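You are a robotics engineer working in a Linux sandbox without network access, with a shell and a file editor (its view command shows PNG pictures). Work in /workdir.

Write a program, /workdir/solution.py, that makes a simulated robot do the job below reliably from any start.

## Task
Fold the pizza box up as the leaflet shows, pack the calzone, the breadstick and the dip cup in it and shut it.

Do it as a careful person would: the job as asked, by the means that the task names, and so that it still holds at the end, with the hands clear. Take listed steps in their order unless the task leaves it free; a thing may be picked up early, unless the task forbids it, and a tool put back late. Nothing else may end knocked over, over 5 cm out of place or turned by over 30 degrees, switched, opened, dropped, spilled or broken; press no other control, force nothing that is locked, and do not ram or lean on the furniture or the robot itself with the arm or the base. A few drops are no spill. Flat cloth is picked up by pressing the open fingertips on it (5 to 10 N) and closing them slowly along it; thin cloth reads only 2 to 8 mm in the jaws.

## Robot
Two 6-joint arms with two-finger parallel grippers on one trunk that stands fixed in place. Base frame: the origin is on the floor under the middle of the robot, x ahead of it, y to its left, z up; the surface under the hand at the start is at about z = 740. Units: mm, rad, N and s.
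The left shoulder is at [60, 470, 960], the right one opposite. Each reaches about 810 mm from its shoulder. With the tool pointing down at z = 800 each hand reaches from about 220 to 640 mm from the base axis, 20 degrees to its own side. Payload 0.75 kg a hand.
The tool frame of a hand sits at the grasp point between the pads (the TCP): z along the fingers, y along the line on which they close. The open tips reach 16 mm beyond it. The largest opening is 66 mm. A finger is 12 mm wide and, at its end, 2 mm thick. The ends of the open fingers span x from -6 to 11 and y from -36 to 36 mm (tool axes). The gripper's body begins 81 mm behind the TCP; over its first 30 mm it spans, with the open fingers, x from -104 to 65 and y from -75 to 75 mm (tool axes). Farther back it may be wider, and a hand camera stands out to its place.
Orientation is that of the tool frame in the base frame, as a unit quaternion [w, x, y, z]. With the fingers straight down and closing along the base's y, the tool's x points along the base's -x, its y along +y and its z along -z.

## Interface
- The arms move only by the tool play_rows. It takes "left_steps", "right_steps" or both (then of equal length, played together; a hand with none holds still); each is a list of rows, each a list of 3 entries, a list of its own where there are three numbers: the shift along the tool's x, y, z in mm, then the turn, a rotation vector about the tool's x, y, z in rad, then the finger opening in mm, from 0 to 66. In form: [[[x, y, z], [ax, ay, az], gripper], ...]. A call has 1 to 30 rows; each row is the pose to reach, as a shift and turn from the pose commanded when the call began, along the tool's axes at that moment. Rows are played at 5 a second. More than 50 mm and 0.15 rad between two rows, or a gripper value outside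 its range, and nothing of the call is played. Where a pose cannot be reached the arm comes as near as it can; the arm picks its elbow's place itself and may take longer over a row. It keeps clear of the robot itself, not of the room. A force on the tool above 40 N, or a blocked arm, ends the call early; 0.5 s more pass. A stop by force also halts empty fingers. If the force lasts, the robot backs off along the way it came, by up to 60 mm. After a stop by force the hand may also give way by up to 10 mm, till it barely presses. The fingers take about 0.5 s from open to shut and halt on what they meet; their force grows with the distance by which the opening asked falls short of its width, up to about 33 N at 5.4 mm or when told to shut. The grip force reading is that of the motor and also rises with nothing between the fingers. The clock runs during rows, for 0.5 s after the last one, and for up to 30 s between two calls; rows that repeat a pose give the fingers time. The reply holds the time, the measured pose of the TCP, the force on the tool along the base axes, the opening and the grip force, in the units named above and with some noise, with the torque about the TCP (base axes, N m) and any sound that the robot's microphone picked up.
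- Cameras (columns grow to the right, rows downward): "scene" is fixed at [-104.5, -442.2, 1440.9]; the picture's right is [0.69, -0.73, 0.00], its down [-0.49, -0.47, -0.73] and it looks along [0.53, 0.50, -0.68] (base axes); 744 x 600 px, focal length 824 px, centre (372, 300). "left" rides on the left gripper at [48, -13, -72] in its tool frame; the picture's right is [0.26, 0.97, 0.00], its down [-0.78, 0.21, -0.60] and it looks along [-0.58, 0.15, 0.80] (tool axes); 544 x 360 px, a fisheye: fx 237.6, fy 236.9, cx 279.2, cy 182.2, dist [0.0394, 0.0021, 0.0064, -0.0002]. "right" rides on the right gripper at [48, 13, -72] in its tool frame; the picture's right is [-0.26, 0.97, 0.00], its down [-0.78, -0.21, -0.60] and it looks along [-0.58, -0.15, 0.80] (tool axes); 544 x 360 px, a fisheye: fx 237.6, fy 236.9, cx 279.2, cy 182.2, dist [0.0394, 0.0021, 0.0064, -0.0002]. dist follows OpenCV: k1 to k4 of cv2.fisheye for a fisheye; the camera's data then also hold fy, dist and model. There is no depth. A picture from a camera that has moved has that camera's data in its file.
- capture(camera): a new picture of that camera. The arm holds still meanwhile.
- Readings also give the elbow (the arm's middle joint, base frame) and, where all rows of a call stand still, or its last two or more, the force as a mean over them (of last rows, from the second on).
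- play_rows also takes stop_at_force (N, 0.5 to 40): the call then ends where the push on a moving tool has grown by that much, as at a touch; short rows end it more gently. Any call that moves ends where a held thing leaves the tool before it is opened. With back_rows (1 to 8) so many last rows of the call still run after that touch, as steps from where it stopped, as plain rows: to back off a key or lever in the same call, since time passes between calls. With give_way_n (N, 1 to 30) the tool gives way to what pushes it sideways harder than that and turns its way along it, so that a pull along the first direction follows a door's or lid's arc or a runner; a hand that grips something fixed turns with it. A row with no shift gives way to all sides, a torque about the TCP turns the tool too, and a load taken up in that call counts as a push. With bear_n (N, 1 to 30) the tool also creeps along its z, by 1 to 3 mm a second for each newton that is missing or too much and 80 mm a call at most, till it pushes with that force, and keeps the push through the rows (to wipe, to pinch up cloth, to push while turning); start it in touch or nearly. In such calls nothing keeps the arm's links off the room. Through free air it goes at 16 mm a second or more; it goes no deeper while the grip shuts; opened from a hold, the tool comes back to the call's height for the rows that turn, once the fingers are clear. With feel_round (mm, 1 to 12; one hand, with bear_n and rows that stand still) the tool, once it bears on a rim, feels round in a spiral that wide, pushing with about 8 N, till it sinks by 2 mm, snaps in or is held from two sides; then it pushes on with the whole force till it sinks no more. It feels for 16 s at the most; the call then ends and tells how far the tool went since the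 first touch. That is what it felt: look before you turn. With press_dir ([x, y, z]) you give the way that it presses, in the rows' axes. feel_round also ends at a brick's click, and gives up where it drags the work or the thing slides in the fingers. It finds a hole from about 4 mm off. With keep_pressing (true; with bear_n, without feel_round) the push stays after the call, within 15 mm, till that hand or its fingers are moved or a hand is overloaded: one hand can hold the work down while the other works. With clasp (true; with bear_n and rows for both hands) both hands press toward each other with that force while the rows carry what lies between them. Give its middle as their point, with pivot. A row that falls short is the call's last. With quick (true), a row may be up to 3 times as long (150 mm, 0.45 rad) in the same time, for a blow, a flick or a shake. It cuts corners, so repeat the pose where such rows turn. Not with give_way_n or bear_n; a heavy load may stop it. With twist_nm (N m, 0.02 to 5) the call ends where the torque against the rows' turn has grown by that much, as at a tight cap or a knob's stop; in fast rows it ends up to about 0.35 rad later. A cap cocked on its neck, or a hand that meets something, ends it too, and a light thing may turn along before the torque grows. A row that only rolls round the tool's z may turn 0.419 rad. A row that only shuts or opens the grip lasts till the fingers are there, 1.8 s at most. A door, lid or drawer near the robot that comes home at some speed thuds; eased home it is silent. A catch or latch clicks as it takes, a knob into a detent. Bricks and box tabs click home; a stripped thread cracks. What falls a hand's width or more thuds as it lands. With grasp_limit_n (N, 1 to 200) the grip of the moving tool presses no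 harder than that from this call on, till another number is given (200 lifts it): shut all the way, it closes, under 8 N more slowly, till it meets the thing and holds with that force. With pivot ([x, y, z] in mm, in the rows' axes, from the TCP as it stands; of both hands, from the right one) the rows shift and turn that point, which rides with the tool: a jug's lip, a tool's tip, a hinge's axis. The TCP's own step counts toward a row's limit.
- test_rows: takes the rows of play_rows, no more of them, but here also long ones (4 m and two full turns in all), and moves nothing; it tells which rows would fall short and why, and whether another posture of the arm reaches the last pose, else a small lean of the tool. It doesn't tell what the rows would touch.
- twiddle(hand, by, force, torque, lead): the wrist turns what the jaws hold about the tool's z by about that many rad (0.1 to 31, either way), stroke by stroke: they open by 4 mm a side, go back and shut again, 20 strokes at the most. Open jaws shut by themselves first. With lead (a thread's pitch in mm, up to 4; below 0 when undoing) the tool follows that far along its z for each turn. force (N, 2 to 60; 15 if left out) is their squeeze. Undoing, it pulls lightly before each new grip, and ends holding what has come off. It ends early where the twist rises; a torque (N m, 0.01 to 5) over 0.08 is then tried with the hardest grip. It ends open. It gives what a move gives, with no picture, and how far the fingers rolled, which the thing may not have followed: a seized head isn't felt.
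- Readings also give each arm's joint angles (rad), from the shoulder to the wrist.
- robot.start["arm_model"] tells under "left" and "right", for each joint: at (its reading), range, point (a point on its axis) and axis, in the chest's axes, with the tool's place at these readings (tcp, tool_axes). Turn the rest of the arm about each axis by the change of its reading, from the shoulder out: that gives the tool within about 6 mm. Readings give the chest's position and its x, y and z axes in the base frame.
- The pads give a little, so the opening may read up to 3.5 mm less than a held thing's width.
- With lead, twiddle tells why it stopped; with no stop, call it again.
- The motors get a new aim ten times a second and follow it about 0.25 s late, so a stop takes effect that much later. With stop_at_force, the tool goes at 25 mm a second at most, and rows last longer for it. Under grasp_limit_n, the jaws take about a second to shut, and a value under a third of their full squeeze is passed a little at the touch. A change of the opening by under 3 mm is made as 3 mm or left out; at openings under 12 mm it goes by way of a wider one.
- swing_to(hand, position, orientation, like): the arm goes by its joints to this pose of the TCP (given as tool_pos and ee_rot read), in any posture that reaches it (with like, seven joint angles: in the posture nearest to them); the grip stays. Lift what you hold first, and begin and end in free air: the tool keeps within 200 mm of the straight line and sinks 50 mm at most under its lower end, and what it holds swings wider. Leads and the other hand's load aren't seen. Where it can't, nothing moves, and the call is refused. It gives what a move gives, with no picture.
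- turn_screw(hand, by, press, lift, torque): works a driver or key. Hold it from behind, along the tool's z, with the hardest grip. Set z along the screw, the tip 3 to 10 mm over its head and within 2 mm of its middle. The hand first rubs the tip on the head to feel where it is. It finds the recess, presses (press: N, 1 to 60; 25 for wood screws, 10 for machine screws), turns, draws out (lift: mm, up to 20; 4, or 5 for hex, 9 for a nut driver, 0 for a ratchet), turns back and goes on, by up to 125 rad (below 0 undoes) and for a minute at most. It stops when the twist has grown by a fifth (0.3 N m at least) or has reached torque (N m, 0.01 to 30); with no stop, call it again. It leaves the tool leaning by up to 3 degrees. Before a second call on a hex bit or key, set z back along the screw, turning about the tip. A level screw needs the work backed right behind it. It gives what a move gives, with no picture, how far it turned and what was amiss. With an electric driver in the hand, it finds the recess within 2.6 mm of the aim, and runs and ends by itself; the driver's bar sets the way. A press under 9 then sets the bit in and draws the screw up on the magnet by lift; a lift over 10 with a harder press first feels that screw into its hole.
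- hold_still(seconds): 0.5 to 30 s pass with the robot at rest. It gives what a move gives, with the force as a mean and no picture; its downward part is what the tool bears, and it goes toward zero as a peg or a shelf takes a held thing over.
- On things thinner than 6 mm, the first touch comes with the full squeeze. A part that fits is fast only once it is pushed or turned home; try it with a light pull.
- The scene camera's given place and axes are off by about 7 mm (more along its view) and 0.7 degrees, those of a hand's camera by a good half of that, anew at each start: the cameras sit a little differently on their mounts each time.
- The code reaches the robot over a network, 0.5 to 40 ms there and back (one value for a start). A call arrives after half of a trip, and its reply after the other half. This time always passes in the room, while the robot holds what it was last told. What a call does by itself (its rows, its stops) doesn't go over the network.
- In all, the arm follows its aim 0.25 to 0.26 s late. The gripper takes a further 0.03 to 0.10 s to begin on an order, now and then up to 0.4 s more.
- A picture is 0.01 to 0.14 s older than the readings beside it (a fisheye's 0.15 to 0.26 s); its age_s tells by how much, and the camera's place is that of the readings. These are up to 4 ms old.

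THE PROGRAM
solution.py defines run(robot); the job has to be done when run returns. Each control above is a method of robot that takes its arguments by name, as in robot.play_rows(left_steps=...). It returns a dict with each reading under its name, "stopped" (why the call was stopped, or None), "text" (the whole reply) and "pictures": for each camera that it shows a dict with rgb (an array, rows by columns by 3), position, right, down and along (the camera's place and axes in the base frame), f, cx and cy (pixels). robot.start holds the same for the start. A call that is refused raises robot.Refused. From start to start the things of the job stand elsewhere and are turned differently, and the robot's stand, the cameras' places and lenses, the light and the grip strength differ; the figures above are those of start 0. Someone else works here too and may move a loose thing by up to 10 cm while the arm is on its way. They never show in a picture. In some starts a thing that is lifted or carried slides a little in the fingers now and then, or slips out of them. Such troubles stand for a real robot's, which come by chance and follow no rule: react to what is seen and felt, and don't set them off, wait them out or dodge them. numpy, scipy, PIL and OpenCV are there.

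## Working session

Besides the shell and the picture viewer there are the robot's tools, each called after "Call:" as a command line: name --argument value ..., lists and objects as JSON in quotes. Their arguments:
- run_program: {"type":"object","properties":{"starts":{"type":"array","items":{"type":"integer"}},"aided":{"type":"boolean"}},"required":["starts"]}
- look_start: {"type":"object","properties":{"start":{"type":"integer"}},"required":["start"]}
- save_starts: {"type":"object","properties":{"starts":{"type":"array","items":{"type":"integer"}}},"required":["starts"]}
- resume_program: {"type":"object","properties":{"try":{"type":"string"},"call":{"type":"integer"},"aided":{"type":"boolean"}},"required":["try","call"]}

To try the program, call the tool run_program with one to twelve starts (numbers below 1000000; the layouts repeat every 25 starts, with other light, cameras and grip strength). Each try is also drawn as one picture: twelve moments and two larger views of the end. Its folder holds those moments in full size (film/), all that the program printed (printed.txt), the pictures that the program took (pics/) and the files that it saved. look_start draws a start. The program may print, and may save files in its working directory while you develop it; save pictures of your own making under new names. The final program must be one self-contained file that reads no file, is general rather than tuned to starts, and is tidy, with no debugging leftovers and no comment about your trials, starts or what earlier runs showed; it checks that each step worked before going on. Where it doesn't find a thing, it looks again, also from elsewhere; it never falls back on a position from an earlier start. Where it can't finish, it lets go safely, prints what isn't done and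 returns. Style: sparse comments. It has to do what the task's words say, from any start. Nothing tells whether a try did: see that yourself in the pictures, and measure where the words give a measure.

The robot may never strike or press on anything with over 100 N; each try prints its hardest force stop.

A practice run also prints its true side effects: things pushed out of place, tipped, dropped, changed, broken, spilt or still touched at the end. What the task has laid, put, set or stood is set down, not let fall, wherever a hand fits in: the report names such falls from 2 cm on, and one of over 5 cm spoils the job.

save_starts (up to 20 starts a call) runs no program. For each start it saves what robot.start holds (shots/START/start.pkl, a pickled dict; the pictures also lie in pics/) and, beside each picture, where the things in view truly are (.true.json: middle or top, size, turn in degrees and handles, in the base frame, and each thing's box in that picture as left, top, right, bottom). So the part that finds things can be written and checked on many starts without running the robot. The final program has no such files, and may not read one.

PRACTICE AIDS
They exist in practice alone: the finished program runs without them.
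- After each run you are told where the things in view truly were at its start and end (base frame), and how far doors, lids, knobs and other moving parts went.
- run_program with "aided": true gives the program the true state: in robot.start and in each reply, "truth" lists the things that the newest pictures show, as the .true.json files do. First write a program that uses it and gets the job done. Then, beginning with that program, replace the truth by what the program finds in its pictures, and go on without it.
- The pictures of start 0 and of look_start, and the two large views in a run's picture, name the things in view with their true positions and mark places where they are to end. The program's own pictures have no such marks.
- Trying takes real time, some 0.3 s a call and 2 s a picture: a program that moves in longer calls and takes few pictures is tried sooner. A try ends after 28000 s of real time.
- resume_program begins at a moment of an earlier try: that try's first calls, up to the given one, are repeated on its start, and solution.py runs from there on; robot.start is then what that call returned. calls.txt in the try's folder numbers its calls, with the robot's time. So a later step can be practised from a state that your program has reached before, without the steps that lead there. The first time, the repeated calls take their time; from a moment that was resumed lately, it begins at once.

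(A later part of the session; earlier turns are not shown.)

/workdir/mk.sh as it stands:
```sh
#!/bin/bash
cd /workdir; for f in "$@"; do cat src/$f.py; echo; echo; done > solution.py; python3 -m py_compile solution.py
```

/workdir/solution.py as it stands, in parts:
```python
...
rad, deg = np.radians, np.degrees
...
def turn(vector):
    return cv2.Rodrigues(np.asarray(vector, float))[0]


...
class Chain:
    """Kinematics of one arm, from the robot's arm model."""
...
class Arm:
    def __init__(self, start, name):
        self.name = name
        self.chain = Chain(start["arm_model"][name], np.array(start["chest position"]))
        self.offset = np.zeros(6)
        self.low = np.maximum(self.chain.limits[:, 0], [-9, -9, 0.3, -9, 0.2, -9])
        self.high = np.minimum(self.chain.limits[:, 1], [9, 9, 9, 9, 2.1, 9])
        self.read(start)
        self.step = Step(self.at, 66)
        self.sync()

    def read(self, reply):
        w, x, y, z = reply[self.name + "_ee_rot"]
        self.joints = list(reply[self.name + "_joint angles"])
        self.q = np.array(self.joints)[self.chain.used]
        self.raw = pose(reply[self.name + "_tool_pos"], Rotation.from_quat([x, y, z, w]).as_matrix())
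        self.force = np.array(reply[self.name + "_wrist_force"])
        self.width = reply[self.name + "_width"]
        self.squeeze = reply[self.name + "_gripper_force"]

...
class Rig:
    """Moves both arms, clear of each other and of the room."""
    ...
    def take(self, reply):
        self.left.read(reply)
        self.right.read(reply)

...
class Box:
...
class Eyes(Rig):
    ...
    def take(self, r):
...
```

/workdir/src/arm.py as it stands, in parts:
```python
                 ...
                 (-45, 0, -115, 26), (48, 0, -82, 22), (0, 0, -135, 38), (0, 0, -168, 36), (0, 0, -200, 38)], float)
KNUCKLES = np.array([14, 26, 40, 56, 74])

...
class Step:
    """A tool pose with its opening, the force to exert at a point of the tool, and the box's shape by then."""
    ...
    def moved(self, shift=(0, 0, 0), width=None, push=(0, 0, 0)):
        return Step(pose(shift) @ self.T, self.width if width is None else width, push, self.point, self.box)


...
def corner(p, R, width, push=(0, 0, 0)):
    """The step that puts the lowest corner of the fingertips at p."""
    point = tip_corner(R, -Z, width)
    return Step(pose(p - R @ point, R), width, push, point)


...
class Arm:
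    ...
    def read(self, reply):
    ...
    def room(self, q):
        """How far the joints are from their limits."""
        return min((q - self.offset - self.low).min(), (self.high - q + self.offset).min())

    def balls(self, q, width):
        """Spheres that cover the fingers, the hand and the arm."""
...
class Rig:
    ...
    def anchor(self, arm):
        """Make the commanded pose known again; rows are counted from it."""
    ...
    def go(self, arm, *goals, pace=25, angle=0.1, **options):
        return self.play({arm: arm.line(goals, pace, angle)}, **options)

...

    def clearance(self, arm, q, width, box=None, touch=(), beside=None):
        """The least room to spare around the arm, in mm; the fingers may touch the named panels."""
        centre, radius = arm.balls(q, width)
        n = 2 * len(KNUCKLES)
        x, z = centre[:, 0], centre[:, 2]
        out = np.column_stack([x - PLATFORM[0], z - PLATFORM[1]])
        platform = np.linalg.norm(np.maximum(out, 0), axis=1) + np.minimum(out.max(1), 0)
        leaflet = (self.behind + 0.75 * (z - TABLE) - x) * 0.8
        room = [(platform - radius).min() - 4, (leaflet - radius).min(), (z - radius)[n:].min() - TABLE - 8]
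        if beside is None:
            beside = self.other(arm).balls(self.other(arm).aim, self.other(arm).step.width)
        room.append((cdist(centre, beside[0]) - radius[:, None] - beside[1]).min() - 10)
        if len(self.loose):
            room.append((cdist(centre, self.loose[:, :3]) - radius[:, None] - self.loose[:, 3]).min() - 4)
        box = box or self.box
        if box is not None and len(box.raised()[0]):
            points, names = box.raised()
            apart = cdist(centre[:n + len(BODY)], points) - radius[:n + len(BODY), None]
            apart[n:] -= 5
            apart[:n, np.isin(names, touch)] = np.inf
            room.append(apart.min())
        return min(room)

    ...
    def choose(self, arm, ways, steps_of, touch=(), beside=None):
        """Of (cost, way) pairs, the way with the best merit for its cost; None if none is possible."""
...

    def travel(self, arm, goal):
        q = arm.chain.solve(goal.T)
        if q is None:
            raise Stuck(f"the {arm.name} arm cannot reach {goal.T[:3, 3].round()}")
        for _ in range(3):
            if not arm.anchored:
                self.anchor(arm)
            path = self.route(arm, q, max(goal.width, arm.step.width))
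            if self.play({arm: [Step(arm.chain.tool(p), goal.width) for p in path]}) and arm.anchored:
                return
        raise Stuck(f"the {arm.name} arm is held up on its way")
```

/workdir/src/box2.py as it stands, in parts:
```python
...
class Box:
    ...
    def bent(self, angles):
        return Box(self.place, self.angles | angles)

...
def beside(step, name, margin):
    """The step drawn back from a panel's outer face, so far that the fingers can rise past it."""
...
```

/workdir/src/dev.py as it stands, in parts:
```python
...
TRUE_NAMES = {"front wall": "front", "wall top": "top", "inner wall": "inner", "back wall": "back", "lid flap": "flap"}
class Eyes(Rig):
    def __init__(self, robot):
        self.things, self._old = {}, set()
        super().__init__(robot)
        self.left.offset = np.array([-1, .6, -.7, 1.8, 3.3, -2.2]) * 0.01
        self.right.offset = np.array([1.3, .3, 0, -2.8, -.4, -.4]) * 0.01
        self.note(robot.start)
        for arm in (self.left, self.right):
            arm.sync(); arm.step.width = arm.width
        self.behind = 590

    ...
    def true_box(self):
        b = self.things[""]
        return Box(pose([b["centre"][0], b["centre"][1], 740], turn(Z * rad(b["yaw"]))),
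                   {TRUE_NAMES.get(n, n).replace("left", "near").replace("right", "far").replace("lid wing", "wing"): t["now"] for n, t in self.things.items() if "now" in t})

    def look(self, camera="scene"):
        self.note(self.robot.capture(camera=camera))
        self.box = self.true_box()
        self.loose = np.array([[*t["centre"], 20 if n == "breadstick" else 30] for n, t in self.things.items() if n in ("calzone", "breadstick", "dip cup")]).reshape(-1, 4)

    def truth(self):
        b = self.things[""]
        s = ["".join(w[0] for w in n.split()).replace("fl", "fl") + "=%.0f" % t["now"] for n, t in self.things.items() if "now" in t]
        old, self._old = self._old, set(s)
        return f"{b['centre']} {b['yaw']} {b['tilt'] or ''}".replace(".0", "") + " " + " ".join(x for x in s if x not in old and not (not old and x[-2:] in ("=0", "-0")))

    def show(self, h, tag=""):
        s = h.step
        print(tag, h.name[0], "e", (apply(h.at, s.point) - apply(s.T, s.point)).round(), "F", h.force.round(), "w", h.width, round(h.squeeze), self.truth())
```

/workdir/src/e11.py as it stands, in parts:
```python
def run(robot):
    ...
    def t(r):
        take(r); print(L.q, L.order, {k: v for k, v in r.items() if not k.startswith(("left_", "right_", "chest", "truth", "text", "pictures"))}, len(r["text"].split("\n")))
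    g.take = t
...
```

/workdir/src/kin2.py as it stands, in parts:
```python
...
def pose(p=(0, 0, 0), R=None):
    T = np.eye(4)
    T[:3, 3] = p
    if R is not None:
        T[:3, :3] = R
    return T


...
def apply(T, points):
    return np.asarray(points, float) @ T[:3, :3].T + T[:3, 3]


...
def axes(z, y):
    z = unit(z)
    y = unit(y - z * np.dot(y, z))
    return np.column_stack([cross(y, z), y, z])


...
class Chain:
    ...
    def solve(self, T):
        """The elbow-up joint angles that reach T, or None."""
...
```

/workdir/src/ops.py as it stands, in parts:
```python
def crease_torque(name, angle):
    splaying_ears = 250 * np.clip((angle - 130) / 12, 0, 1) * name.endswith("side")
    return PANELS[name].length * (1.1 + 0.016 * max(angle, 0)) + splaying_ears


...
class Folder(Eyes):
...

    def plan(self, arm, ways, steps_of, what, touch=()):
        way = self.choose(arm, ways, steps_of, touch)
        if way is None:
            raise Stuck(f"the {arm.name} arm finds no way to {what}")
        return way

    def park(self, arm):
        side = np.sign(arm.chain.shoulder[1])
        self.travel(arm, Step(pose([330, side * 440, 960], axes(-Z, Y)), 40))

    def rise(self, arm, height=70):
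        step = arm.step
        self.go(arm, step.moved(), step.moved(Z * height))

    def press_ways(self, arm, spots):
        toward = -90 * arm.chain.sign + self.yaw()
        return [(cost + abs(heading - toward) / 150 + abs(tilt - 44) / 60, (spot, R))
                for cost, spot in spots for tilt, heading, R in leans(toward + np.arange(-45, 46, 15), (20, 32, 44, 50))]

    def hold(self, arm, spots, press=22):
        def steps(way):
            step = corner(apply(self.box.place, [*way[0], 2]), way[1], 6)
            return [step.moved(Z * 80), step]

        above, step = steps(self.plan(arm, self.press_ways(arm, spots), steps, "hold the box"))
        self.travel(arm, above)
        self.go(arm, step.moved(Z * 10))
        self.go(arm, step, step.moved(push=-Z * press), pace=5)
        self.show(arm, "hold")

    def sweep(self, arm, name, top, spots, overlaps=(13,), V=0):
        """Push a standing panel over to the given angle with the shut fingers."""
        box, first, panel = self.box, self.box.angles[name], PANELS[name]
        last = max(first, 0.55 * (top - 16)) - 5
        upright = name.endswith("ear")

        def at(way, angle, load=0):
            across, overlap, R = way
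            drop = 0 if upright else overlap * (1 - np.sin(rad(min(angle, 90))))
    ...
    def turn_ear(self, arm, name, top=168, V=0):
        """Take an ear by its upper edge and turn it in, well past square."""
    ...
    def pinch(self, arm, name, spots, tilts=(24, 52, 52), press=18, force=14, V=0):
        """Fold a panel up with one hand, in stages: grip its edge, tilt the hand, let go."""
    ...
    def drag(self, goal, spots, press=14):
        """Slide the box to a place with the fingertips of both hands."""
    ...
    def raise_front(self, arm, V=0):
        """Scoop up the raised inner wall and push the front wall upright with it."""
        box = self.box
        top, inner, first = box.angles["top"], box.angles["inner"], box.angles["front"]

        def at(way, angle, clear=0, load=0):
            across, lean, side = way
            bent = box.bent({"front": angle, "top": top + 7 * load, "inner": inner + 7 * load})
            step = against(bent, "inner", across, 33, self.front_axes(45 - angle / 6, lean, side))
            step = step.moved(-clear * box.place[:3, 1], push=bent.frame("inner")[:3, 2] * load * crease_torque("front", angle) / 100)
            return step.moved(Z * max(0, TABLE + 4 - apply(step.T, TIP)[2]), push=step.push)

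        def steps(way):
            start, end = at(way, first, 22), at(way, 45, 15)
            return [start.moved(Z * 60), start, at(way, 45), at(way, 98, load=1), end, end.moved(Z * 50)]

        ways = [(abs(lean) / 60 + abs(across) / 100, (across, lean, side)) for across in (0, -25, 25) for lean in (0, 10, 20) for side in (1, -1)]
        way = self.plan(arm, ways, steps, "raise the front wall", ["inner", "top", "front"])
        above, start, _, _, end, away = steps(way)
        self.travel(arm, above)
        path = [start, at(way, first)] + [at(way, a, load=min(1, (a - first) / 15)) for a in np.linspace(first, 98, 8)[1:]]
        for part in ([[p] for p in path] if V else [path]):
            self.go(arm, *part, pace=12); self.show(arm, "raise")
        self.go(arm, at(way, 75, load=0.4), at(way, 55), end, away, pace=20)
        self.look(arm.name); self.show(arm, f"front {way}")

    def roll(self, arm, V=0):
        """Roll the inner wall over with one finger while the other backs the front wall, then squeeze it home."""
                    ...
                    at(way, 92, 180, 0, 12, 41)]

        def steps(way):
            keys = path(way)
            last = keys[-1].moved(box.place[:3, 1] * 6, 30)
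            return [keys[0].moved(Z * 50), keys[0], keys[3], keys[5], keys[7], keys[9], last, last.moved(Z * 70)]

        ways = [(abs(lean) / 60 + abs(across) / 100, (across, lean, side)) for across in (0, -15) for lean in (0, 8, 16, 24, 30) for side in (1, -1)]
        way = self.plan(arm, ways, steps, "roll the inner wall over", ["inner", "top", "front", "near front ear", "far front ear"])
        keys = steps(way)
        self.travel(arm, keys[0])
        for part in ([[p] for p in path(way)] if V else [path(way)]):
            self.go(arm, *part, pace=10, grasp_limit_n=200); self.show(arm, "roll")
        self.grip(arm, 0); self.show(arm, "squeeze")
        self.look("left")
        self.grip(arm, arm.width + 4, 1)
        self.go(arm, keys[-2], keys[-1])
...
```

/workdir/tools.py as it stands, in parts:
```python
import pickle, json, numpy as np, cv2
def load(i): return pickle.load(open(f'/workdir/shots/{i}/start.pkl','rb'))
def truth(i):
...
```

Call:
resume_program --try "runs/048_start0" --call 73 --aided true

```text
start 0: the program crashed; ended at 230 s after 46 calls; force stops 0; side effects: wp box inner is still touched; picture: runs/050_start0/film.png
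truly, at the start (base frame, mm): pizza box middle [416.0, 110.0, 741.0], turned 11.0 degrees; calzone middle [398.0, -261.0, 761.0], turned -55.0 degrees; pizza box inside top [416.0, 111.0, 743.0], turned 11.0 degrees; breadstick middle [474.0, -222.0, 760.0], turned -68.0 degrees; dip cup middle [545.0, -185.0, 762.0], turned -52.0 degrees; pizza box left side middle [306.0, 88.0, 741.0], turned to 0.0 degrees (shut 90.0, open 0.0); pizza box left front ear middle [329.0, -27.0, 741.0], turned to -0.0 degrees (shut 90.0, open 0.0); pizza box front wall middle [439.0, -5.0, 741.0], turned to -0.0 degrees (shut 90.0, open 0.0); pizza box wall top middle [445.0, -34.0, 741.0], turned to -0.0 degrees (shut 90.0, open 0.0); serving board middle [474.0, -222.0, 745.0], turned -62.0 degrees; pizza box left back ear middle [284.0, 202.0, 741.0], turned to 0.0 degrees (shut 90.0, open 0.0); pizza box inner wall middle [450.0, -62.0, 741.0], turned to 0.0 degrees (shut 90.0, open 0.0); pizza box back wall middle [394.0, 225.0, 741.0], turned to -0.0 degrees (shut 90.0, open 0.0); pizza box right side middle [526.0, 132.0, 741.0], turned to 0.0 degrees (shut 90.0, open 0.0); pizza box right front ear middle [549.0, 16.0, 741.0], turned to -0.0 degrees (shut 90.0, open 0.0); pizza box right back ear middle [503.0, 246.0, 741.0], turned to 0.0 degrees (shut 90.0, open 0.0)
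truly, at the end (base frame, mm): pizza box middle [390.0, 213.0, 742.0], turned 0.0 degrees; calzone middle [398.0, -261.0, 761.0], turned -55.0 degrees; pizza box inside top [390.0, 214.0, 743.0], turned 0.0 degrees; breadstick middle [474.0, -222.0, 760.0], turned -68.0 degrees; pizza box inner wall middle [390.0, 38.0, 741.0], turned to 0.1 degrees (shut 90.0, open 0.0); pizza box wall top middle [390.0, 67.0, 741.0], turned to -0.1 degrees (shut 90.0, open 0.0); pizza box front wall middle [390.0, 95.0, 741.0], turned to -0.0 degrees (shut 90.0, open 0.0); pizza box right back ear middle [452.0, 304.0, 770.0], turned to 84.1 degrees (shut 90.0, open 0.0); pizza box right front ear middle [496.0, 100.0, 765.0], turned to -34.7 degrees (shut 90.0, open 0.0); pizza box back wall middle [391.0, 330.0, 742.0], turned to -0.1 degrees (shut 90.0, open 0.0); pizza box left front ear middle [286.0, 100.0, 766.0], turned to -33.1 degrees (shut 90.0, open 0.0); pizza box right side middle [480.0, 213.0, 767.0], turned to 84.1 degrees (shut 90.0, open 0.0); pizza box left back ear middle [331.0, 303.0, 769.0], turned to 86.9 degrees (shut 90.0, open 0.0); pizza box lid middle [391.0, 442.0, 741.0], turned to 0.0 degrees (shut 90.0, open 0.0); pizza box right lid wing middle [493.0, 445.0, 742.0], turned to 0.2 degrees (shut 90.0, open 0.0); pizza box left side middle [302.0, 213.0, 767.0], turned to 85.6 degrees (shut 90.0, open 0.0)
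truly, parts that move: pizza box left side turns from 90 (shut) to 0 (open) degrees: 0 at the start, 0 to 90.4 on the way, 85.6 at the end; pizza box left front ear turns from 90 (shut) to 0 (open) degrees: -0 at the start, -33.3 to -0 on the way, -33.1 at the end; pizza box front wall turns from 90 (shut) to 0 (open) degrees: -0 at the start, -0 to 1.9 on the way, -0 at the end; pizza box wall top turns from 90 (shut) to 0 (open) degrees: -0 at the start, -0.1 to 0.2 on the way, -0.1 at the end; pizza box left back ear turns from 90 (shut) to 0 (open) degrees: 0 at the start, -33.3 to 161.6 on the way, 86.9 at the end; pizza box inner wall turns from 90 (shut) to 0 (open) degrees: 0 at the start, 0 to 0.1 on the way, 0.1 at the end; pizza box back wall turns from 90 (shut) to 0 (open) degrees: -0 at the start, -1.9 to 0.1 on the way, -0.1 at the end; pizza box right side turns from 90 (shut) to 0 (open) degrees: 0 at the start, 0 to 87.9 on the way, 84.1 at the end
  fw=-0
grip l e [-2.  1. -2.] F [ 1. -2.  7.] w 3.0 21 [388, 212, 741] 1  bw=0 lbe=-32 l=-0
ear l e [-1.  1. -1.] F [-0. -0. 12.] w 3.0 20 [388, 212, 741] 1  
ear l e [3. 1. 0.] F [-1.  2.  2.] w 2.4 19 [388, 212, 742] 1  fw=0 ls=86 bw=-0 lbe=-12 l=0
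ear l e [ 4. -1.  1.] F [-1.  0.  0.] w 2.4 19 [388, 212, 743] 1 1 fw=1 bw=-1 lbe=9 l=-0
ear l e [ 4. -2.  1.] F [-3. -0.  1.] w 2.4 19 [388, 212, 743] 1 1 lbe=27
ear l e [ 3. -3.  1.] F [-0. -2. -1.] w 2.4 18 [388, 212, 744] 1 1 bw=-2 lbe=45 l=-1
ear l e [ 2. -3.  0.] F [-1. -1.  1.] w 2.4 19 [388, 212, 744] 1 1 rfe=-34 lbe=63
ear l e [ 0. -3.  0.] F [-2. -2. -0.] w 2.4 19 [388, 212, 744] 1 2 fw=2 ls=85 lbe=81
ear l e [-1. -3. -1.] F [-5.  0. -1.] w 2.4 19 [388, 212, 744] 1 1 fw=1 rbe=-34 lbe=100
ear l e [-2. -3. -1.] F [-6.  1. -1.] w 2.7 20 [388, 212, 743] 1 1 ls=84 bw=-1 lbe=118
ear l e [-3. -2. -2.] F [-6.  2. -0.] w 2.7 20 [388, 212, 743] 1 1 ls=85 lbe=137
ear l e [-1. -1. -2.] F [ 5. -6. -6.] w 2.4 18 [388, 212, 743] 1 1 ls=88 lbe=157
ear l e [ 4.  1. -1.] F [ 7. -4. -9.] w 4.3 21 [388, 212, 742] 1 1 fw=0 ls=85 lbe=162
ear l e [ 3. -1.  0.] F [-2.  2.  1.] w 2.4 19 [388, 212, 744] 1 2 fw=2 ls=88 bw=-2 lbe=140
ear l e [ 2. -1.  0.] F [-3.  3. -0.] w 2.2 18 [388, 212, 745] 1 2 ls=89 lbe=112
ear l e [-1. -0. -1.] F [ 4. -3. -6.] w 2.2 18 [388, 212, 743] 1 1 fw=1 ls=90 bw=-1 lbe=87 l=-0
near back ear (-1, 0) l e [-0.  0. -1.] F [-0. -0. -7.] w 16.2 0 [388, 212, 742] 1  fw=0 ls=86 bw=-0 l=0
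grip l e [-0.  1. -2.] F [ 0. -0.  5.] w 2.7 21 [388, 212, 741] 1  fw=-0 rs=83 rbe=-36 bw=0 l=-0
ear l e [-1. -0. -1.] F [ 8. -5. -4.] w 2.2 18 [390, 212, 742] 0  fw=0 rs=88 rfe=-35 rbe=87 bw=-0 l=0
far back ear (-1, 0) l e [-0.  0. -1.] F [-0.  0. -5.] w 16.2 0 [390, 212, 742] 0  rs=84 rbe=84
hold r e [ 1. -0. -1.] F [-4. -3. 23.] w 5.7 0 [390, 213, 742] 0  fw=-0 wt=-0 iw=0
Traceback (most recent call last):
  File "solution.py", line 893, in run
    g.turn_ear(L, "near front ear")
    ~~~~~~~~~~^^^^^^^^^^^^^^^^^^^^^
  File "solution.py", line 709, in turn_ear
    way = self.plan(arm, ways, steps, f"turn the {name} in", [name, wall])
  File "solution.py", line 617, in plan
    raise Stuck(f"the {arm.name} arm finds no way to {what}")
<run_path>.Stuck: the left arm finds no way to turn the near front ear in
```

```bash
cd /workdir; python3 - <<'E'
s=open('src/ops.py').read()
a=s.index("    def hold(self, arm, spots, press=22):"); b=s.index("    def sweep(")
s=s[:a]+'''    def hold(self, arm, spots, beside=None, press=20):
        def steps(way):
            step = corner(apply(self.box.place, [*way[0], 2]), way[1], 6)
            return [step.moved(Z * 80), step]

        self.let_go(arm)
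        above, step = steps(self.plan(arm, self.press_ways(arm, spots), steps, "hold the box", beside=beside))
        self.travel(arm, above)
        self.go(arm, step.moved(Z * 10))
        self.go(arm, step, step.moved(push=-Z * press), pace=5)
        self.show(arm, "hold")

    def let_go(self, arm):
        if np.any(arm.step.push):
            self.rise(arm, 80)

    def plan_held(self, arm, ways, steps_of, what, touch, spots):
        """Plan a piece of work, and have the other hand hold the box down clear of it."""
        other = self.other(arm)
        way = self.choose(arm, ways, steps_of, touch) if np.any(other.step.push) else None
        if way is None:
            way = self.plan(arm, ways, steps_of, what, touch, NOTHING)
            swept = [arm.balls(arm.chain.solve(step.T), step.width) for step in steps_of(way)]
            self.hold(other, spots, [np.concatenate(part) for part in zip(*swept)])
        return way

'''+s[b:]
s=s.replace('''    def plan(self, arm, ways, steps_of, what, touch=()):
        way = self.choose(arm, ways, steps_of, touch)''','''    def plan(self, arm, ways, steps_of, what, touch=(), beside=None):
        way = self.choose(arm, ways, steps_of, touch, beside)''')
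s=s.replace('''    def park(self, arm):
        side = np.sign(arm.chain.shoulder[1])
        self.travel(arm, Step(pose([330, side * 440, 960], axes(-Z, Y)), 40))

''','')
s=s.replace('''way = self.plan(arm, ways, steps, f"turn the {name} in", [name, wall])''','''way = self.plan_held(arm, ways, steps, f"turn the {name} in", [name, wall], FRONT_SPOTS)''')
s=s.replace('''way = self.plan(arm, ways, steps, "raise the front wall", ["inner", "top", "front"])''','''way = self.plan_held(arm, ways, steps, "raise the front wall", ["inner", "top", "front"], BACK_SPOTS)''')
s=s.replace('''way = self.plan(arm, ways, steps, "roll the inner wall over", ["inner", "top", "front", "near front ear", "far front ear"])''','''way = self.plan_held(arm, ways, steps, "roll the inner wall over", ["inner", "top", "front", "near front ear", "far front ear"], BACK_SPOTS)''')
s=s.replace('''def crease_torque''','''FRONT_SPOTS = [(0, (0, -70)), (0.1, (0, -115)), (0.2, (0, -170)), (0.3, (55, -175)), (0.3, (-55, -175))]
BACK_SPOTS = [(0, (0, 60)), (0.1, (0, 120)), (0.2, (0, 170))]


def crease_torque''',1)
open('src/ops.py','w').write(s)
s=open('src/arm.py').read()
s=s.replace('''KNUCKLES =''','''NOTHING = np.zeros((1, 3)), np.zeros(1)
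KNUCKLES =''')
s=s.replace('''        for _ in range(3):
            if not arm.anchored:''','''        other = self.other(arm)
        if self.apart(arm.balls(q, goal.width), other.balls(other.aim, other.step.width)) < 0 and not np.any(other.step.push):
            self.park(other)
        for _ in range(3):
            if not arm.anchored:''')
s=s.replace('''    def travel(self''','''    def park(self, arm):
        self.travel(arm, Step(pose([330, -440 * arm.chain.sign * PARK, 960], axes(-Z, Y)), 40))

    def travel(self'''.replace("-440 * arm.chain.sign * PARK","440 * np.sign(arm.chain.shoulder[1])"))
s=s.replace('''        room.append((cdist(centre, beside[0]) - radius[:, None] - beside[1]).min() - 10)''','''        room.append(self.apart((centre, radius), beside))''')
s=s.replace('''    def clearance(self''','''    @staticmethod
    def apart(a, b):
        return (cdist(a[0], b[0]) - a[1][:, None] - b[1]).min() - 10

    def clearance(self''')
open('src/arm.py','w').write(s)
E
grep -n capture runs/050_start0/calls.txt | tail -3
cat > src/e24.py <<'E'
def run(robot):
    g = Folder(robot); L, R = g.left, g.right
    g.look(); g.truth()
    g.anchor(R); g.rise(R, 30)
    g.turn_ear(L, "near front ear")
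    g.turn_ear(L, "far front ear")
    g.let_go(R); g.park(R)
    g.pinch(L, "inner", [(0, 0), (0.1, -10)], (24, 45), V=1)
    g.raise_front(R)
E
./mk.sh kin2 arm box2 dev ops e24
```

```text
84:84 164.4 s capture
108:108 202.7 s capture
115:115 223.4 s capture
```

Call:
resume_program --try "runs/050_start0" --call 119 --aided true

```text
start 0: the program crashed; ended at 232 s after 3 calls; force stops 0; side effects: none; picture: runs/051_start0/film.png
truly, at the start (base frame, mm): pizza box middle [416.0, 110.0, 741.0], turned 11.0 degrees; calzone middle [398.0, -261.0, 761.0], turned -55.0 degrees; pizza box inside top [416.0, 111.0, 743.0], turned 11.0 degrees; breadstick middle [474.0, -222.0, 760.0], turned -68.0 degrees; dip cup middle [545.0, -185.0, 762.0], turned -52.0 degrees; pizza box left side middle [306.0, 88.0, 741.0], turned to 0.0 degrees (shut 90.0, open 0.0); pizza box left front ear middle [329.0, -27.0, 741.0], turned to -0.0 degrees (shut 90.0, open 0.0); pizza box front wall middle [439.0, -5.0, 741.0], turned to -0.0 degrees (shut 90.0, open 0.0); pizza box wall top middle [445.0, -34.0, 741.0], turned to -0.0 degrees (shut 90.0, open 0.0); serving board middle [474.0, -222.0, 745.0], turned -62.0 degrees; pizza box left back ear middle [284.0, 202.0, 741.0], turned to 0.0 degrees (shut 90.0, open 0.0); pizza box inner wall middle [450.0, -62.0, 741.0], turned to 0.0 degrees (shut 90.0, open 0.0); pizza box back wall middle [394.0, 225.0, 741.0], turned to -0.0 degrees (shut 90.0, open 0.0); pizza box right side middle [526.0, 132.0, 741.0], turned to 0.0 degrees (shut 90.0, open 0.0); pizza box right front ear middle [549.0, 16.0, 741.0], turned to -0.0 degrees (shut 90.0, open 0.0); pizza box right back ear middle [503.0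, 246.0, 741.0], turned to 0.0 degrees (shut 90.0, open 0.0)
truly, at the end (base frame, mm): pizza box middle [390.0, 213.0, 742.0], turned 0.0 degrees; calzone middle [398.0, -261.0, 761.0], turned -55.0 degrees; pizza box inside top [390.0, 215.0, 743.0], turned 0.0 degrees; breadstick middle [474.0, -222.0, 760.0], turned -68.0 degrees; dip cup middle [545.0, -185.0, 762.0], turned -52.0 degrees; pizza box inner wall middle [390.0, 38.0, 741.0], turned to 0.1 degrees (shut 90.0, open 0.0); pizza box wall top middle [390.0, 67.0, 742.0], turned to -0.1 degrees (shut 90.0, open 0.0); pizza box front wall middle [390.0, 96.0, 742.0], turned to 0.0 degrees (shut 90.0, open 0.0); pizza box right back ear middle [452.0, 304.0, 770.0], turned to 84.1 degrees (shut 90.0, open 0.0); pizza box back wall middle [391.0, 330.0, 742.0], turned to -0.0 degrees (shut 90.0, open 0.0); pizza box right front ear middle [496.0, 100.0, 765.0], turned to -34.7 degrees (shut 90.0, open 0.0); pizza box left front ear middle [286.0, 100.0, 766.0], turned to -33.1 degrees (shut 90.0, open 0.0); pizza box right side middle [480.0, 213.0, 767.0], turned to 84.1 degrees (shut 90.0, open 0.0); pizza box left back ear middle [331.0, 303.0, 769.0], turned to 86.9 degrees (shut 90.0, open 0.0); pizza box lid middle [391.0, 442.0, 741.0], turned to 0.0 degrees (shut 90.0, open 0.0); pizza box right lid wing middle [493.0, 445.0, 742.0], turned to 0.2 degrees (shut 90.0, open 0.0)
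truly, parts that move: pizza box left side turns from 90 (shut) to 0 (open) degrees: 0 at the start, 0 to 90.4 on the way, 85.6 at the end; pizza box left front ear turns from 90 (shut) to 0 (open) degrees: -0 at the start, -33.3 to -0 on the way, -33.1 at the end; pizza box front wall turns from 90 (shut) to 0 (open) degrees: -0 at the start, -0 to 1.9 on the way, 0 at the end; pizza box wall top turns from 90 (shut) to 0 (open) degrees: -0 at the start, -0.1 to 0.2 on the way, -0.1 at the end; pizza box left back ear turns from 90 (shut) to 0 (open) degrees: 0 at the start, -33.3 to 161.6 on the way, 86.9 at the end; pizza box inner wall turns from 90 (shut) to 0 (open) degrees: 0 at the start, 0 to 0.1 on the way, 0.1 at the end; pizza box back wall turns from 90 (shut) to 0 (open) degrees: -0 at the start, -1.9 to 0.1 on the way, -0 at the end; pizza box right side turns from 90 (shut) to 0 (open) degrees: 0 at the start, 0 to 87.9 on the way, 84.1 at the end
Traceback (most recent call last):
  File "solution.py", line 913, in run
    g.turn_ear(L, "near front ear")
    ~~~~~~~~~~^^^^^^^^^^^^^^^^^^^^^
  File "solution.py", line 735, in turn_ear
    way = self.plan_held(arm, ways, steps, f"turn the {name} in", [name, wall], FRONT_SPOTS)
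  File "solution.py", line 665, in plan_held
    way = self.plan(arm, ways, steps_of, what, touch, NOTHING)
  File "solution.py", line 632, in plan
    raise Stuck(f"the {arm.name} arm finds no way to {what}")
<run_path>.Stuck: the left arm finds no way to turn the near front ear in
```

```bash
cd /workdir; cat > fake.py <<'E'
"""Kinematic stand-in for the robot, for checking plans offline."""
import pickle, importlib.util, numpy as np, os
from scipy.spatial.transform import Rotation
def module(path="solution.py"):
    spec = importlib.util.spec_from_file_location("sol", path); m = importlib.util.module_from_spec(spec); spec.loader.exec_module(m); return m
class Fake:
    class Refused(Exception): pass
    def __init__(self, S, i=0):
        self.S = S; self.start = pickle.load(open(f"/workdir/shots/{i}/start.pkl", "rb")); self.start.pop("truth", None)
        self.state = {k: v for k, v in self.start.items() if k.startswith(("left_", "right_"))}
        self.chain = {h: S.Chain(self.start["arm_model"][h], np.array(self.start["chest position"])) for h in ("left", "right")}
        self.T = {}; self.calls = 0; self.rows = 0
        for h in self.chain:
            w, x, y, z = self.state[h + "_ee_rot"]; self.T[h] = S.pose(self.state[h + "_tool_pos"], Rotation.from_quat([x, y, z, w]).as_matrix())
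    def put(self, h, T, width=None):
        self.T[h] = T; q = self.chain[h].solve(T); x, y, z, w = Rotation.from_matrix(T[:3, :3]).as_quat()
        if q is None: print("UNREACHABLE", h, T[:3, 3]); return
        j = np.zeros(7); j[self.chain[h].used] = q
        self.state |= {h + "_tool_pos": T[:3, 3].tolist(), h + "_ee_rot": [w, x, y, z], h + "_joint angles": j.tolist()}
        if width is not None: self.state[h + "_width"] = width
    def reply(self):
        self.calls += 1
        return self.state | {"stopped": None, "text": "", "pictures": {}}
    def play_rows(self, left_steps=None, right_steps=None, **k):
        for h, rows in (("left", left_steps), ("right", right_steps)):
            if rows:
                s, t, w = rows[-1]; self.put(h, self.T[h] @ self.S.pose(s, self.S.turn(t)), w)
        self.rows += len(left_steps or right_steps)
        return self.reply()
    def swing_to(self, hand, position, orientation, like=None):
        w, x, y, z = orientation; self.put(hand, self.S.pose(position, Rotation.from_quat([x, y, z, w]).as_matrix())); return self.reply()
    def hold_still(self, seconds): return self.reply()
    def capture(self, camera): return {"pictures": {}}
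def rig(place, yaw=0, angles={}, i=0):
    S = module(); os.chdir("/tmp")
    g = S.Folder(Fake(S, i)); os.chdir("/workdir")
    g.take = lambda r: S.Rig.take(g, r)
    g.box = S.Box(S.pose([*place, 740], S.turn(S.Z * S.rad(yaw))), angles)
    g.look = lambda *a: None; g.truth = lambda: ""
    g.show = lambda h, tag="": print(tag) if "(" in tag else None
    return S, g
E
cat > a_.py <<'E'
from fake import *
A={"near side":85,"far side":84,"near back ear":87,"far back ear":84,"near front ear":-33,"far front ear":-35}
S,g=rig((390,213),0,A); L,R=g.left,g.right
m0=g.merit
def merit(arm,steps,touch=(),beside=None):
    for s in steps:
        q=arm.chain.solve(s.T)
        print(None if q is None else (q.round(2), round(arm.room(q),2), round(g.clearance(arm,q,s.width,s.box,touch,beside))))
    print(); return m0(arm,steps,touch,beside)
g.merit=merit
np.set_printoptions(precision=2)
try: g.turn_ear(L,"near front ear")
except Exception as e: print(e)
E
python3 a_.py | head -22
```

```text
(array([ 1.04,  0.46,  1.69, -0.  ,  0.99, -1.1 ]), np.float64(0.76), 77)
(array([ 1.04,  0.54,  1.72, -0.  ,  0.88, -1.1 ]), np.float64(0.64), 53)
(array([ 1.01,  0.58,  1.64, -0.  ,  0.92, -0.43]), np.float64(0.65), 59)
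(array([ 0.95,  0.58,  1.63, -0.  ,  0.94,  0.22]), np.float64(0.65), 63)
(array([ 0.9 ,  0.54,  1.69, -0.  ,  0.91,  0.86]), np.float64(0.67), 65)
(array([ 0.88,  0.48,  1.81, -0.  ,  0.85,  1.53]), np.float64(0.62), 64)
(array([ 0.9 ,  0.43,  1.92, -0.  ,  0.79,  2.26]), np.float64(0.56), 60)
(array([ 0.89,  0.56,  1.67, -0.  ,  0.91,  0.82]), np.float64(0.66), 60)
(array([ 0.89,  0.48,  1.64, -0.  ,  1.02,  0.82]), np.float64(0.75), 81)

(array([ 0.96,  1.01,  0.84,  0.65,  0.72, -0.98]), np.float64(0.21), -54)
(array([ 0.96,  1.16,  0.82,  0.75,  0.63, -1.11]), np.float64(0.06), -42)

(array([0.95, 1.01, 0.85, 0.66, 0.72, 0.57]), np.float64(0.21), -59)
(array([0.95, 1.17, 0.82, 0.76, 0.63, 0.44]), np.float64(0.06), -36)

(array([0.95, 1.  , 0.88, 0.66, 0.71, 2.13]), np.float64(0.22), -54)
(array([0.95, 1.16, 0.85, 0.77, 0.62, 2.  ]), np.float64(0.07), -35)

(array([ 0.96,  1.  ,  0.88,  0.66,  0.71, -2.57]), np.float64(0.23), -62)
(array([ 0.96,  1.15,  0.85,  0.77,  0.61, -2.71]), np.float64(0.07), -36)
```

```bash
cd /workdir; python3 - <<'E'
s=open('src/dev.py').read()
s=s.replace("self.things, self._old = {}, set()","self.things, self._old, self.known = {}, set(), {}")
s=s.replace('''                   {TRUE_NAMES''','''                   self.known | {TRUE_NAMES''')
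open('src/dev.py','w').write(s)
E
cat > src/e24.py <<'E'
def run(robot):
    g = Folder(robot); L, R = g.left, g.right
    g.known = {"near side":85,"far side":84,"near back ear":87,"far back ear":84,"near front ear":-33,"far front ear":-35}
    g.look(); g.truth()
    g.anchor(R); g.rise(R, 30)
    g.turn_ear(L, "near front ear")
    g.turn_ear(L, "far front ear")
    g.let_go(R); g.park(R)
    g.pinch(L, "inner", [(0, 0), (0.1, -10)], (24, 45), V=1)
    g.raise_front(R)
E
./mk.sh kin2 arm box2 dev ops e24; cat > a_.py <<'E'
from fake import *
A={"near side":85,"far side":84,"near back ear":87,"far back ear":84,"near front ear":-33,"far front ear":-35}
S,g=rig((390,213),0,A); L,R=g.left,g.right
g.turn_ear(L, "near front ear"); g.box=g.box.bent({"near front ear":86})
g.turn_ear(L, "far front ear"); g.box=g.box.bent({"far front ear":86})
g.let_go(R); g.park(R)
g.pinch(L, "inner", [(0, 0), (0.1, -10)], (24, 45)); g.box=g.box.bent({"inner":25})
g.raise_front(R)
E
time python3 a_.py 2>&1| tail -22
```

```text
near front ear (1, 0)
far front ear (1, 0)
inner (0, 0, 1)
front (-25, 10, 1)
real	0m0.662s
user	0m0.849s
sys	0m0.016s
```

Call:
resume_program --try "runs/050_start0" --call 119 --aided true

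```text
start 0: the program crashed; ended at 311 s after 38 calls; force stops 0; side effects: none; picture: runs/052_start0/film.png
truly, at the start (base frame, mm): pizza box middle [416.0, 110.0, 741.0], turned 11.0 degrees; calzone middle [398.0, -261.0, 761.0], turned -55.0 degrees; pizza box inside top [416.0, 111.0, 743.0], turned 11.0 degrees; breadstick middle [474.0, -222.0, 760.0], turned -68.0 degrees; dip cup middle [545.0, -185.0, 762.0], turned -52.0 degrees; pizza box left side middle [306.0, 88.0, 741.0], turned to 0.0 degrees (shut 90.0, open 0.0); pizza box left front ear middle [329.0, -27.0, 741.0], turned to -0.0 degrees (shut 90.0, open 0.0); pizza box front wall middle [439.0, -5.0, 741.0], turned to -0.0 degrees (shut 90.0, open 0.0); pizza box wall top middle [445.0, -34.0, 741.0], turned to -0.0 degrees (shut 90.0, open 0.0); serving board middle [474.0, -222.0, 745.0], turned -62.0 degrees; pizza box left back ear middle [284.0, 202.0, 741.0], turned to 0.0 degrees (shut 90.0, open 0.0); pizza box inner wall middle [450.0, -62.0, 741.0], turned to 0.0 degrees (shut 90.0, open 0.0); pizza box back wall middle [394.0, 225.0, 741.0], turned to -0.0 degrees (shut 90.0, open 0.0); pizza box right side middle [526.0, 132.0, 741.0], turned to 0.0 degrees (shut 90.0, open 0.0); pizza box right front ear middle [549.0, 16.0, 741.0], turned to -0.0 degrees (shut 90.0, open 0.0); pizza box right back ear middle [503.0, 246.0, 741.0], turned to 0.0 degrees (shut 90.0, open 0.0)
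truly, at the end (base frame, mm): pizza box middle [413.0, 223.0, 742.0], turned -7.0 degrees; calzone middle [398.0, -261.0, 761.0], turned -55.0 degrees; pizza box inside top [413.0, 225.0, 743.0], turned -7.0 degrees; breadstick middle [474.0, -222.0, 760.0], turned -68.0 degrees; dip cup middle [545.0, -185.0, 762.0], turned -52.0 degrees; pizza box inner wall middle [391.0, 51.0, 749.0], turned to 16.7 degrees (shut 90.0, open 0.0); pizza box wall top middle [394.0, 78.0, 742.0], turned to -0.5 degrees (shut 90.0, open 0.0); pizza box front wall middle [398.0, 107.0, 742.0], turned to -0.0 degrees (shut 90.0, open 0.0); pizza box right front ear middle [461.0, 125.0, 770.0], turned to 83.9 degrees (shut 90.0, open 0.0); pizza box left front ear middle [342.0, 140.0, 769.0], turned to 83.6 degrees (shut 90.0, open 0.0); pizza box right side middle [501.0, 212.0, 767.0], turned to 84.5 degrees (shut 90.0, open 0.0); pizza box left side middle [325.0, 234.0, 767.0], turned to 85.9 degrees (shut 90.0, open 0.0); pizza box right back ear middle [484.0, 306.0, 770.0], turned to 83.8 degrees (shut 90.0, open 0.0); pizza box left back ear middle [364.0, 320.0, 769.0], turned to 86.8 degrees (shut 90.0, open 0.0); serving board middle [474.0, -222.0, 745.0], turned -62.0 degrees; pizza box back wall middle [427.0, 340.0, 742.0], turned to 0.0 degrees (shut 90.0, open 0.0)
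truly, parts that move: pizza box left side turns from 90 (shut) to 0 (open) degrees: 0 at the start, 0 to 89.5 on the way, 85.9 at the end; pizza box left front ear turns from 90 (shut) to 0 (open) degrees: -0 at the start, -33.4 to 150.1 on the way, 83.6 at the end; pizza box front wall turns from 90 (shut) to 0 (open) degrees: -0 at the start, -2.8 to 2.2 on the way, -0 at the end; pizza box wall top turns from 90 (shut) to 0 (open) degrees: -0 at the start, -4.2 to 13.1 on the way, -0.5 at the end; pizza box left back ear turns from 90 (shut) to 0 (open) degrees: 0 at the start, 0 to 86.9 on the way, 86.8 at the end; pizza box inner wall turns from 90 (shut) to 0 (open) degrees: 0 at the start, 0 to 46 on the way, 16.7 at the end; pizza box back wall turns from 90 (shut) to 0 (open) degrees: -0 at the start, -1.9 to 0.7 on the way, 0 at the end; pizza box right side turns from 90 (shut) to 0 (open) degrees: 0 at the start, 0 to 87.9 on the way, 84.5 at the end
hold r e [-0. -1. -2.] F [-3. -2. 22.] w 3.5 0 [390, 213, 742] 0  
grip l e [-1. -0. -1.] F [-1.  0.  6.] w 1.9 21 [391, 213, 744] 0 1 fw=1 bw=-2 ls=88
ear l e [-3. -1. -1.] F [-7.  7.  2.] w 2.2 18 [388, 212, 742] 1  iw=1 wt=0 fw=-1 bw=0 lfe=85 ls=90 llw=0
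near front ear (1, 0) l e [-3. -2. -1.] F [ 0. -1. -6.] w 16.2 0 [388, 212, 742] 1  lfe=84 ls=86
grip l e [-3. -2. -1.] F [-3.  1.  2.] w 2.4 19 [388, 212, 744] 1 2 iw=0 fw=1 rfe=-36 bw=-2 rs=87
ear l e [ 2. -0.  2.] F [-4.  4.  1.] w 2.7 21 [398, 214, 743] -2 1 iw=2 wt=1 fw=-3 rfe=85 bw=1 rs=86
far front ear (1, 8) l e [-0. -1. -0.] F [ 2. -2. -5.] w 15.7 0 [398, 215, 742] -2  iw=1 fw=-2 rfe=84 bw=0 rs=84
sq l e [-0. -1. -0.] F [  6. -13.  15.] w 56.4 9 [398, 214, 741] -2  fw=-0 bw=-0
tilt l e [-0. -1.  1.] F [  6. -11.  16.] w 51.3 13 [398, 217, 742] -3  iw=16 wt=13
sq l e [-0.  1. -0.] F [  4. -11.  15.] w 52.7 5 [398, 219, 742] -3  iw=0 wt=0 bw=0
tilt l e [1. 2. 1.] F [-3. -1. 26.] w 46.2 13 [413, 224, 742] -7  iw=46 wt=2 bw=-0 rs=85
inner (0, 0, 1) l e [-0.  0. -1.] F [ 1. -1. -6.] w 62.1 0 [413, 223, 742] -7  iw=17 wt=-0 bw=0 rs=84
Traceback (most recent call last):
  File "solution.py", line 918, in run
    g.raise_front(R)
    ~~~~~~~~~~~~~^^^
  File "solution.py", line 836, in raise_front
    way = self.plan_held(arm, ways, steps, "raise the front wall", ["inner", "top", "front"], BACK_SPOTS)
  File "solution.py", line 665, in plan_held
    way = self.plan(arm, ways, steps_of, what, touch, NOTHING)
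  File "solution.py", line 632, in plan
    raise Stuck(f"the {arm.name} arm finds no way to {what}")
<run_path>.Stuck: the right arm finds no way to raise the front wall
```

```bash
cd /workdir; cat > src/e24.py <<'E'
def run(robot):
    g = Folder(robot); L, R = g.left, g.right
    g.known = {"near side":85,"far side":84,"near back ear":87,"far back ear":84,"near front ear":84,"far front ear":84, "inner": 17}
    g.look(); g.truth()
    g.anchor(R); g.anchor(L)
    for _ in range(2):
        g.drag(pose([385, 100, 740]), {"left": [(0, (0, 200)), (0.2, (0, 240))], "right": [(0, (0, -50)), (0.2, (0, -20))]})
    g.raise_front(R)
    g.roll(R, V=1)
E
./mk.sh kin2 arm box2 dev ops e24; cat > a_.py <<'E'
from fake import *
A={"near side":85,"far side":84,"near back ear":87,"far back ear":84,"near front ear":84,"far front ear":84,"inner":17}
S,g=rig((413,223),-7,A); L,R=g.left,g.right
g.drag(S.pose([385, 100, 740]), {"left": [(0, (0, 200)), (0.2, (0, 240))], "right": [(0, (0, -50)), (0.2, (0, -20))]})
g.box=S.Box(S.pose([385, 100, 740]),A)
g.raise_front(R); g.box=g.box.bent({"front":45})
g.roll(R)
E
time python3 a_.py 2>&1| tail -22; tail -1 runs/052_start0/calls.txt
```

```text
Traceback (most recent call last):
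  File "/workdir/a_.py", line 4, in <module>
    g.drag(S.pose([385, 100, 740]), {"left": [(0, (0, 200)), (0.2, (0, 240))], "right": [(0, (0, -50)), (0.2, (0, -20))]})
    ~~~~~~^^^^^^^^^^^^^^^^^^^^^^^^^^^^^^^^^^^^^^^^^^^^^^^^^^^^^^^^^^^^^^^^^^^^^^^^^^^^^^^^^^^^^^^^^^^^^^^^^^^^^^^^^^^^^^^^
  File "/workdir/solution.py", line 799, in drag
    above, first, last, _ = steps(self.plan(arm, self.press_ways(arm, spots[arm.name]), steps, "slide the box"))
                                  ~~~~~~~~~^^^^^^^^^^^^^^^^^^^^^^^^^^^^^^^^^^^^^^^^^^^^^^^^^^^^^^^^^^^^^^^^^^^^
  File "/workdir/solution.py", line 632, in plan
    raise Stuck(f"the {arm.name} arm finds no way to {what}")
sol.Stuck: the right arm finds no way to slide the box
157 311.0 s capture
real	0m0.313s
user	0m0.470s
sys	0m0.041s
```

```bash
cd /workdir; sed -i 's/"right": \[(0, (0, -50)), (0.2, (0, -20))\]/"right": [(0, (0, -50)), (0.2, (0, -115))]/' a_.py src/e24.py; ./mk.sh kin2 arm box2 dev ops e24; python3 a_.py 2>&1| tail -5
```

```text
front (0, 0, 1)
rolled (0, 8, 1)
```

Call:
resume_program --try "runs/052_start0" --call 157 --aided true

```text
start 0: the program ran to its end; ended at 384 s after 41 calls; force stops 0; side effects: wp box is still touched; wp box inner is still touched; picture: runs/053_start0/film.png
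truly, at the start (base frame, mm): pizza box middle [416.0, 110.0, 741.0], turned 11.0 degrees; calzone middle [398.0, -261.0, 761.0], turned -55.0 degrees; pizza box inside top [416.0, 111.0, 743.0], turned 11.0 degrees; breadstick middle [474.0, -222.0, 760.0], turned -68.0 degrees; dip cup middle [545.0, -185.0, 762.0], turned -52.0 degrees; pizza box left side middle [306.0, 88.0, 741.0], turned to 0.0 degrees (shut 90.0, open 0.0); pizza box left front ear middle [329.0, -27.0, 741.0], turned to -0.0 degrees (shut 90.0, open 0.0); pizza box front wall middle [439.0, -5.0, 741.0], turned to -0.0 degrees (shut 90.0, open 0.0); pizza box wall top middle [445.0, -34.0, 741.0], turned to -0.0 degrees (shut 90.0, open 0.0); serving board middle [474.0, -222.0, 745.0], turned -62.0 degrees; pizza box left back ear middle [284.0, 202.0, 741.0], turned to 0.0 degrees (shut 90.0, open 0.0); pizza box inner wall middle [450.0, -62.0, 741.0], turned to 0.0 degrees (shut 90.0, open 0.0); pizza box back wall middle [394.0, 225.0, 741.0], turned to -0.0 degrees (shut 90.0, open 0.0); pizza box right side middle [526.0, 132.0, 741.0], turned to 0.0 degrees (shut 90.0, open 0.0); pizza box right front ear middle [549.0, 16.0, 741.0], turned to -0.0 degrees (shut 90.0, open 0.0); pizza box right back ear middle [503.0, 246.0, 741.0], turned to 0.0 degrees (shut 90.0, open 0.0)
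truly, at the end (base frame, mm): pizza box middle [388.0, 104.0, 741.0], turned 0.0 degrees; calzone middle [398.0, -261.0, 761.0], turned -55.0 degrees; pizza box inside top [388.0, 106.0, 743.0], turned 0.0 degrees; breadstick middle [474.0, -222.0, 760.0], turned -68.0 degrees; dip cup middle [545.0, -185.0, 762.0], turned -52.0 degrees; pizza box inner wall middle [388.0, 6.0, 823.0], turned to 19.1 degrees (shut 90.0, open 0.0); pizza box wall top middle [388.0, 3.0, 795.0], turned to 0.8 degrees (shut 90.0, open 0.0); pizza box back wall middle [387.0, 221.0, 742.0], turned to 0.1 degrees (shut 90.0, open 0.0); pizza box right back ear middle [450.0, 196.0, 771.0], turned to 83.7 degrees (shut 90.0, open 0.0); pizza box left back ear middle [326.0, 194.0, 771.0], turned to 86.8 degrees (shut 90.0, open 0.0); pizza box front wall middle [388.0, 8.0, 767.0], turned to 79.7 degrees (shut 90.0, open 0.0); pizza box left front ear middle [327.0, 14.0, 771.0], turned to 87.6 degrees (shut 90.0, open 0.0); pizza box right front ear middle [450.0, 15.0, 771.0], turned to 87.4 degrees (shut 90.0, open 0.0); pizza box right side middle [478.0, 104.0, 767.0], turned to 81.2 degrees (shut 90.0, open 0.0); pizza box left side middle [298.0, 104.0, 767.0], turned to 82.2 degrees (shut 90.0, open 0.0); pizza box lid middle [387.0, 333.0, 742.0], turned to -0.1 degrees (shut 90.0, open 0.0)
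truly, parts that move: pizza box left side turns from 90 (shut) to 0 (open) degrees: 0 at the start, 0 to 89.5 on the way, 82.2 at the end; pizza box left front ear turns from 90 (shut) to 0 (open) degrees: -0 at the start, -33.4 to 150.1 on the way, 87.6 at the end; pizza box front wall turns from 90 (shut) to 0 (open) degrees: -0 at the start, -2.8 to 92.2 on the way, 79.7 at the end; pizza box wall top turns from 90 (shut) to 0 (open) degrees: -0 at the start, -8.9 to 14.2 on the way, 0.8 at the end; pizza box left back ear turns from 90 (shut) to 0 (open) degrees: 0 at the start, 0 to 86.9 on the way, 86.8 at the end; pizza box inner wall turns from 90 (shut) to 0 (open) degrees: 0 at the start, 0 to 46 on the way, 19.1 at the end; pizza box back wall turns from 90 (shut) to 0 (open) degrees: -0 at the start, -1.9 to 0.7 on the way, 0.1 at the end; pizza box right side turns from 90 (shut) to 0 (open) degrees: 0 at the start, 0 to 87.9 on the way, 81.2 at the end
drag l e [2. 6. 0.] F [ 7.  8. 12.] w 5.4 0 [391, 114, 742] -1  wt=0 lfe=83 bw=-0 l=0 rlw=0 llw=0 lf=0
drag r e [ 2. -2. -2.] F [ 4.  9. 11.] w 3.2 0 [391, 114, 742] -1  
drag l e [2. 2. 0.] F [ 9.  6. 12.] w 5.1 0 [387, 103, 742] 0  
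drag r e [-0.  0. -2.] F [ 5.  9. 11.] w 3.2 0 [387, 103, 742] 0  
hold l e [-0.  1. -2.] F [-2.  1. 20.] w 3.0 0 [386, 102, 741] 0  bw=0 l=-0
raise r e [-2.  1. -0.] F [ -6. -10.   3.] w 0.0 24 [387, 103, 741] 0  iw=37 wt=10 fw=90 rfe=91 lfe=91 rs=83 ls=84
front (-25, 10, 1) r e [-0.  0.  1.] F [-0.  1. -6.] w 0.0 25 [387, 103, 741] 0  iw=21 wt=1 fw=43 rfe=84 lfe=84
roll r e [-0.  0.  0.] F [2. 1. 3.] w 0.0 25 [387, 103, 741] 0  
roll r e [-0. -1.  0.] F [-5. -6.  3.] w 0.0 24 [387, 103, 741] 0  fw=44
roll r e [-5.  5.  0.] F [-6. -9.  1.] w 0.0 25 [387, 103, 741] 0  iw=22 wt=3 fw=76 rfe=87 lfe=87 rs=82 ls=83
roll r e [-5.  2. -4.] F [ -6. -11.   2.] w 14.6 0 [387, 103, 741] 0  iw=34 wt=9 fw=91 rfe=91 lfe=91
roll r e [-6.  3.  3.] F [ -7. -10.  12.] w 42.4 0 [387, 103, 741] 0  iw=46 wt=14 fw=92 rfe=106 lfe=108
roll r e [ -4.  -9. -16.] F [ -7. -10.   2.] w 54.3 0 [387, 103, 741] 0  iw=20 wt=-1 fw=63 rfe=85 lfe=85
roll r e [  3. -15. -17.] F [ -9. -12.   3.] w 51.6 0 [387, 103, 741] 0  fw=58 rfe=84 lfe=84
roll r e [ 4. -4. -2.] F [ -7. -13.   1.] w 43.7 0 [387, 103, 741] 0  fw=75 rfe=87 lfe=87 rs=81 ls=82
roll r e [ 5. -3.  4.] F [ -9. -15.   7.] w 28.9 2 [387, 103, 741] 0  iw=21 wt=1 fw=82 rfe=88 lfe=88
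roll r e [ 7. -2.  9.] F [ -8. -15.  11.] w 12.7 3 [388, 104, 741] 0  iw=14 wt=-3 fw=85 rfe=89 lfe=89
squeeze r e [ 7. -4.  9.] F [ -8. -15.  14.] w 1.9 33 [388, 104, 741] 0  iw=7 wt=-9 fw=90 rfe=90 lfe=90
rolled (0, 8, -1) r e [ 3. -3. -2.] F [ 1. -0. -5.] w 30.2 0 [388, 104, 741] 0  iw=19 wt=1 fw=80 rfe=87 lfe=88
```

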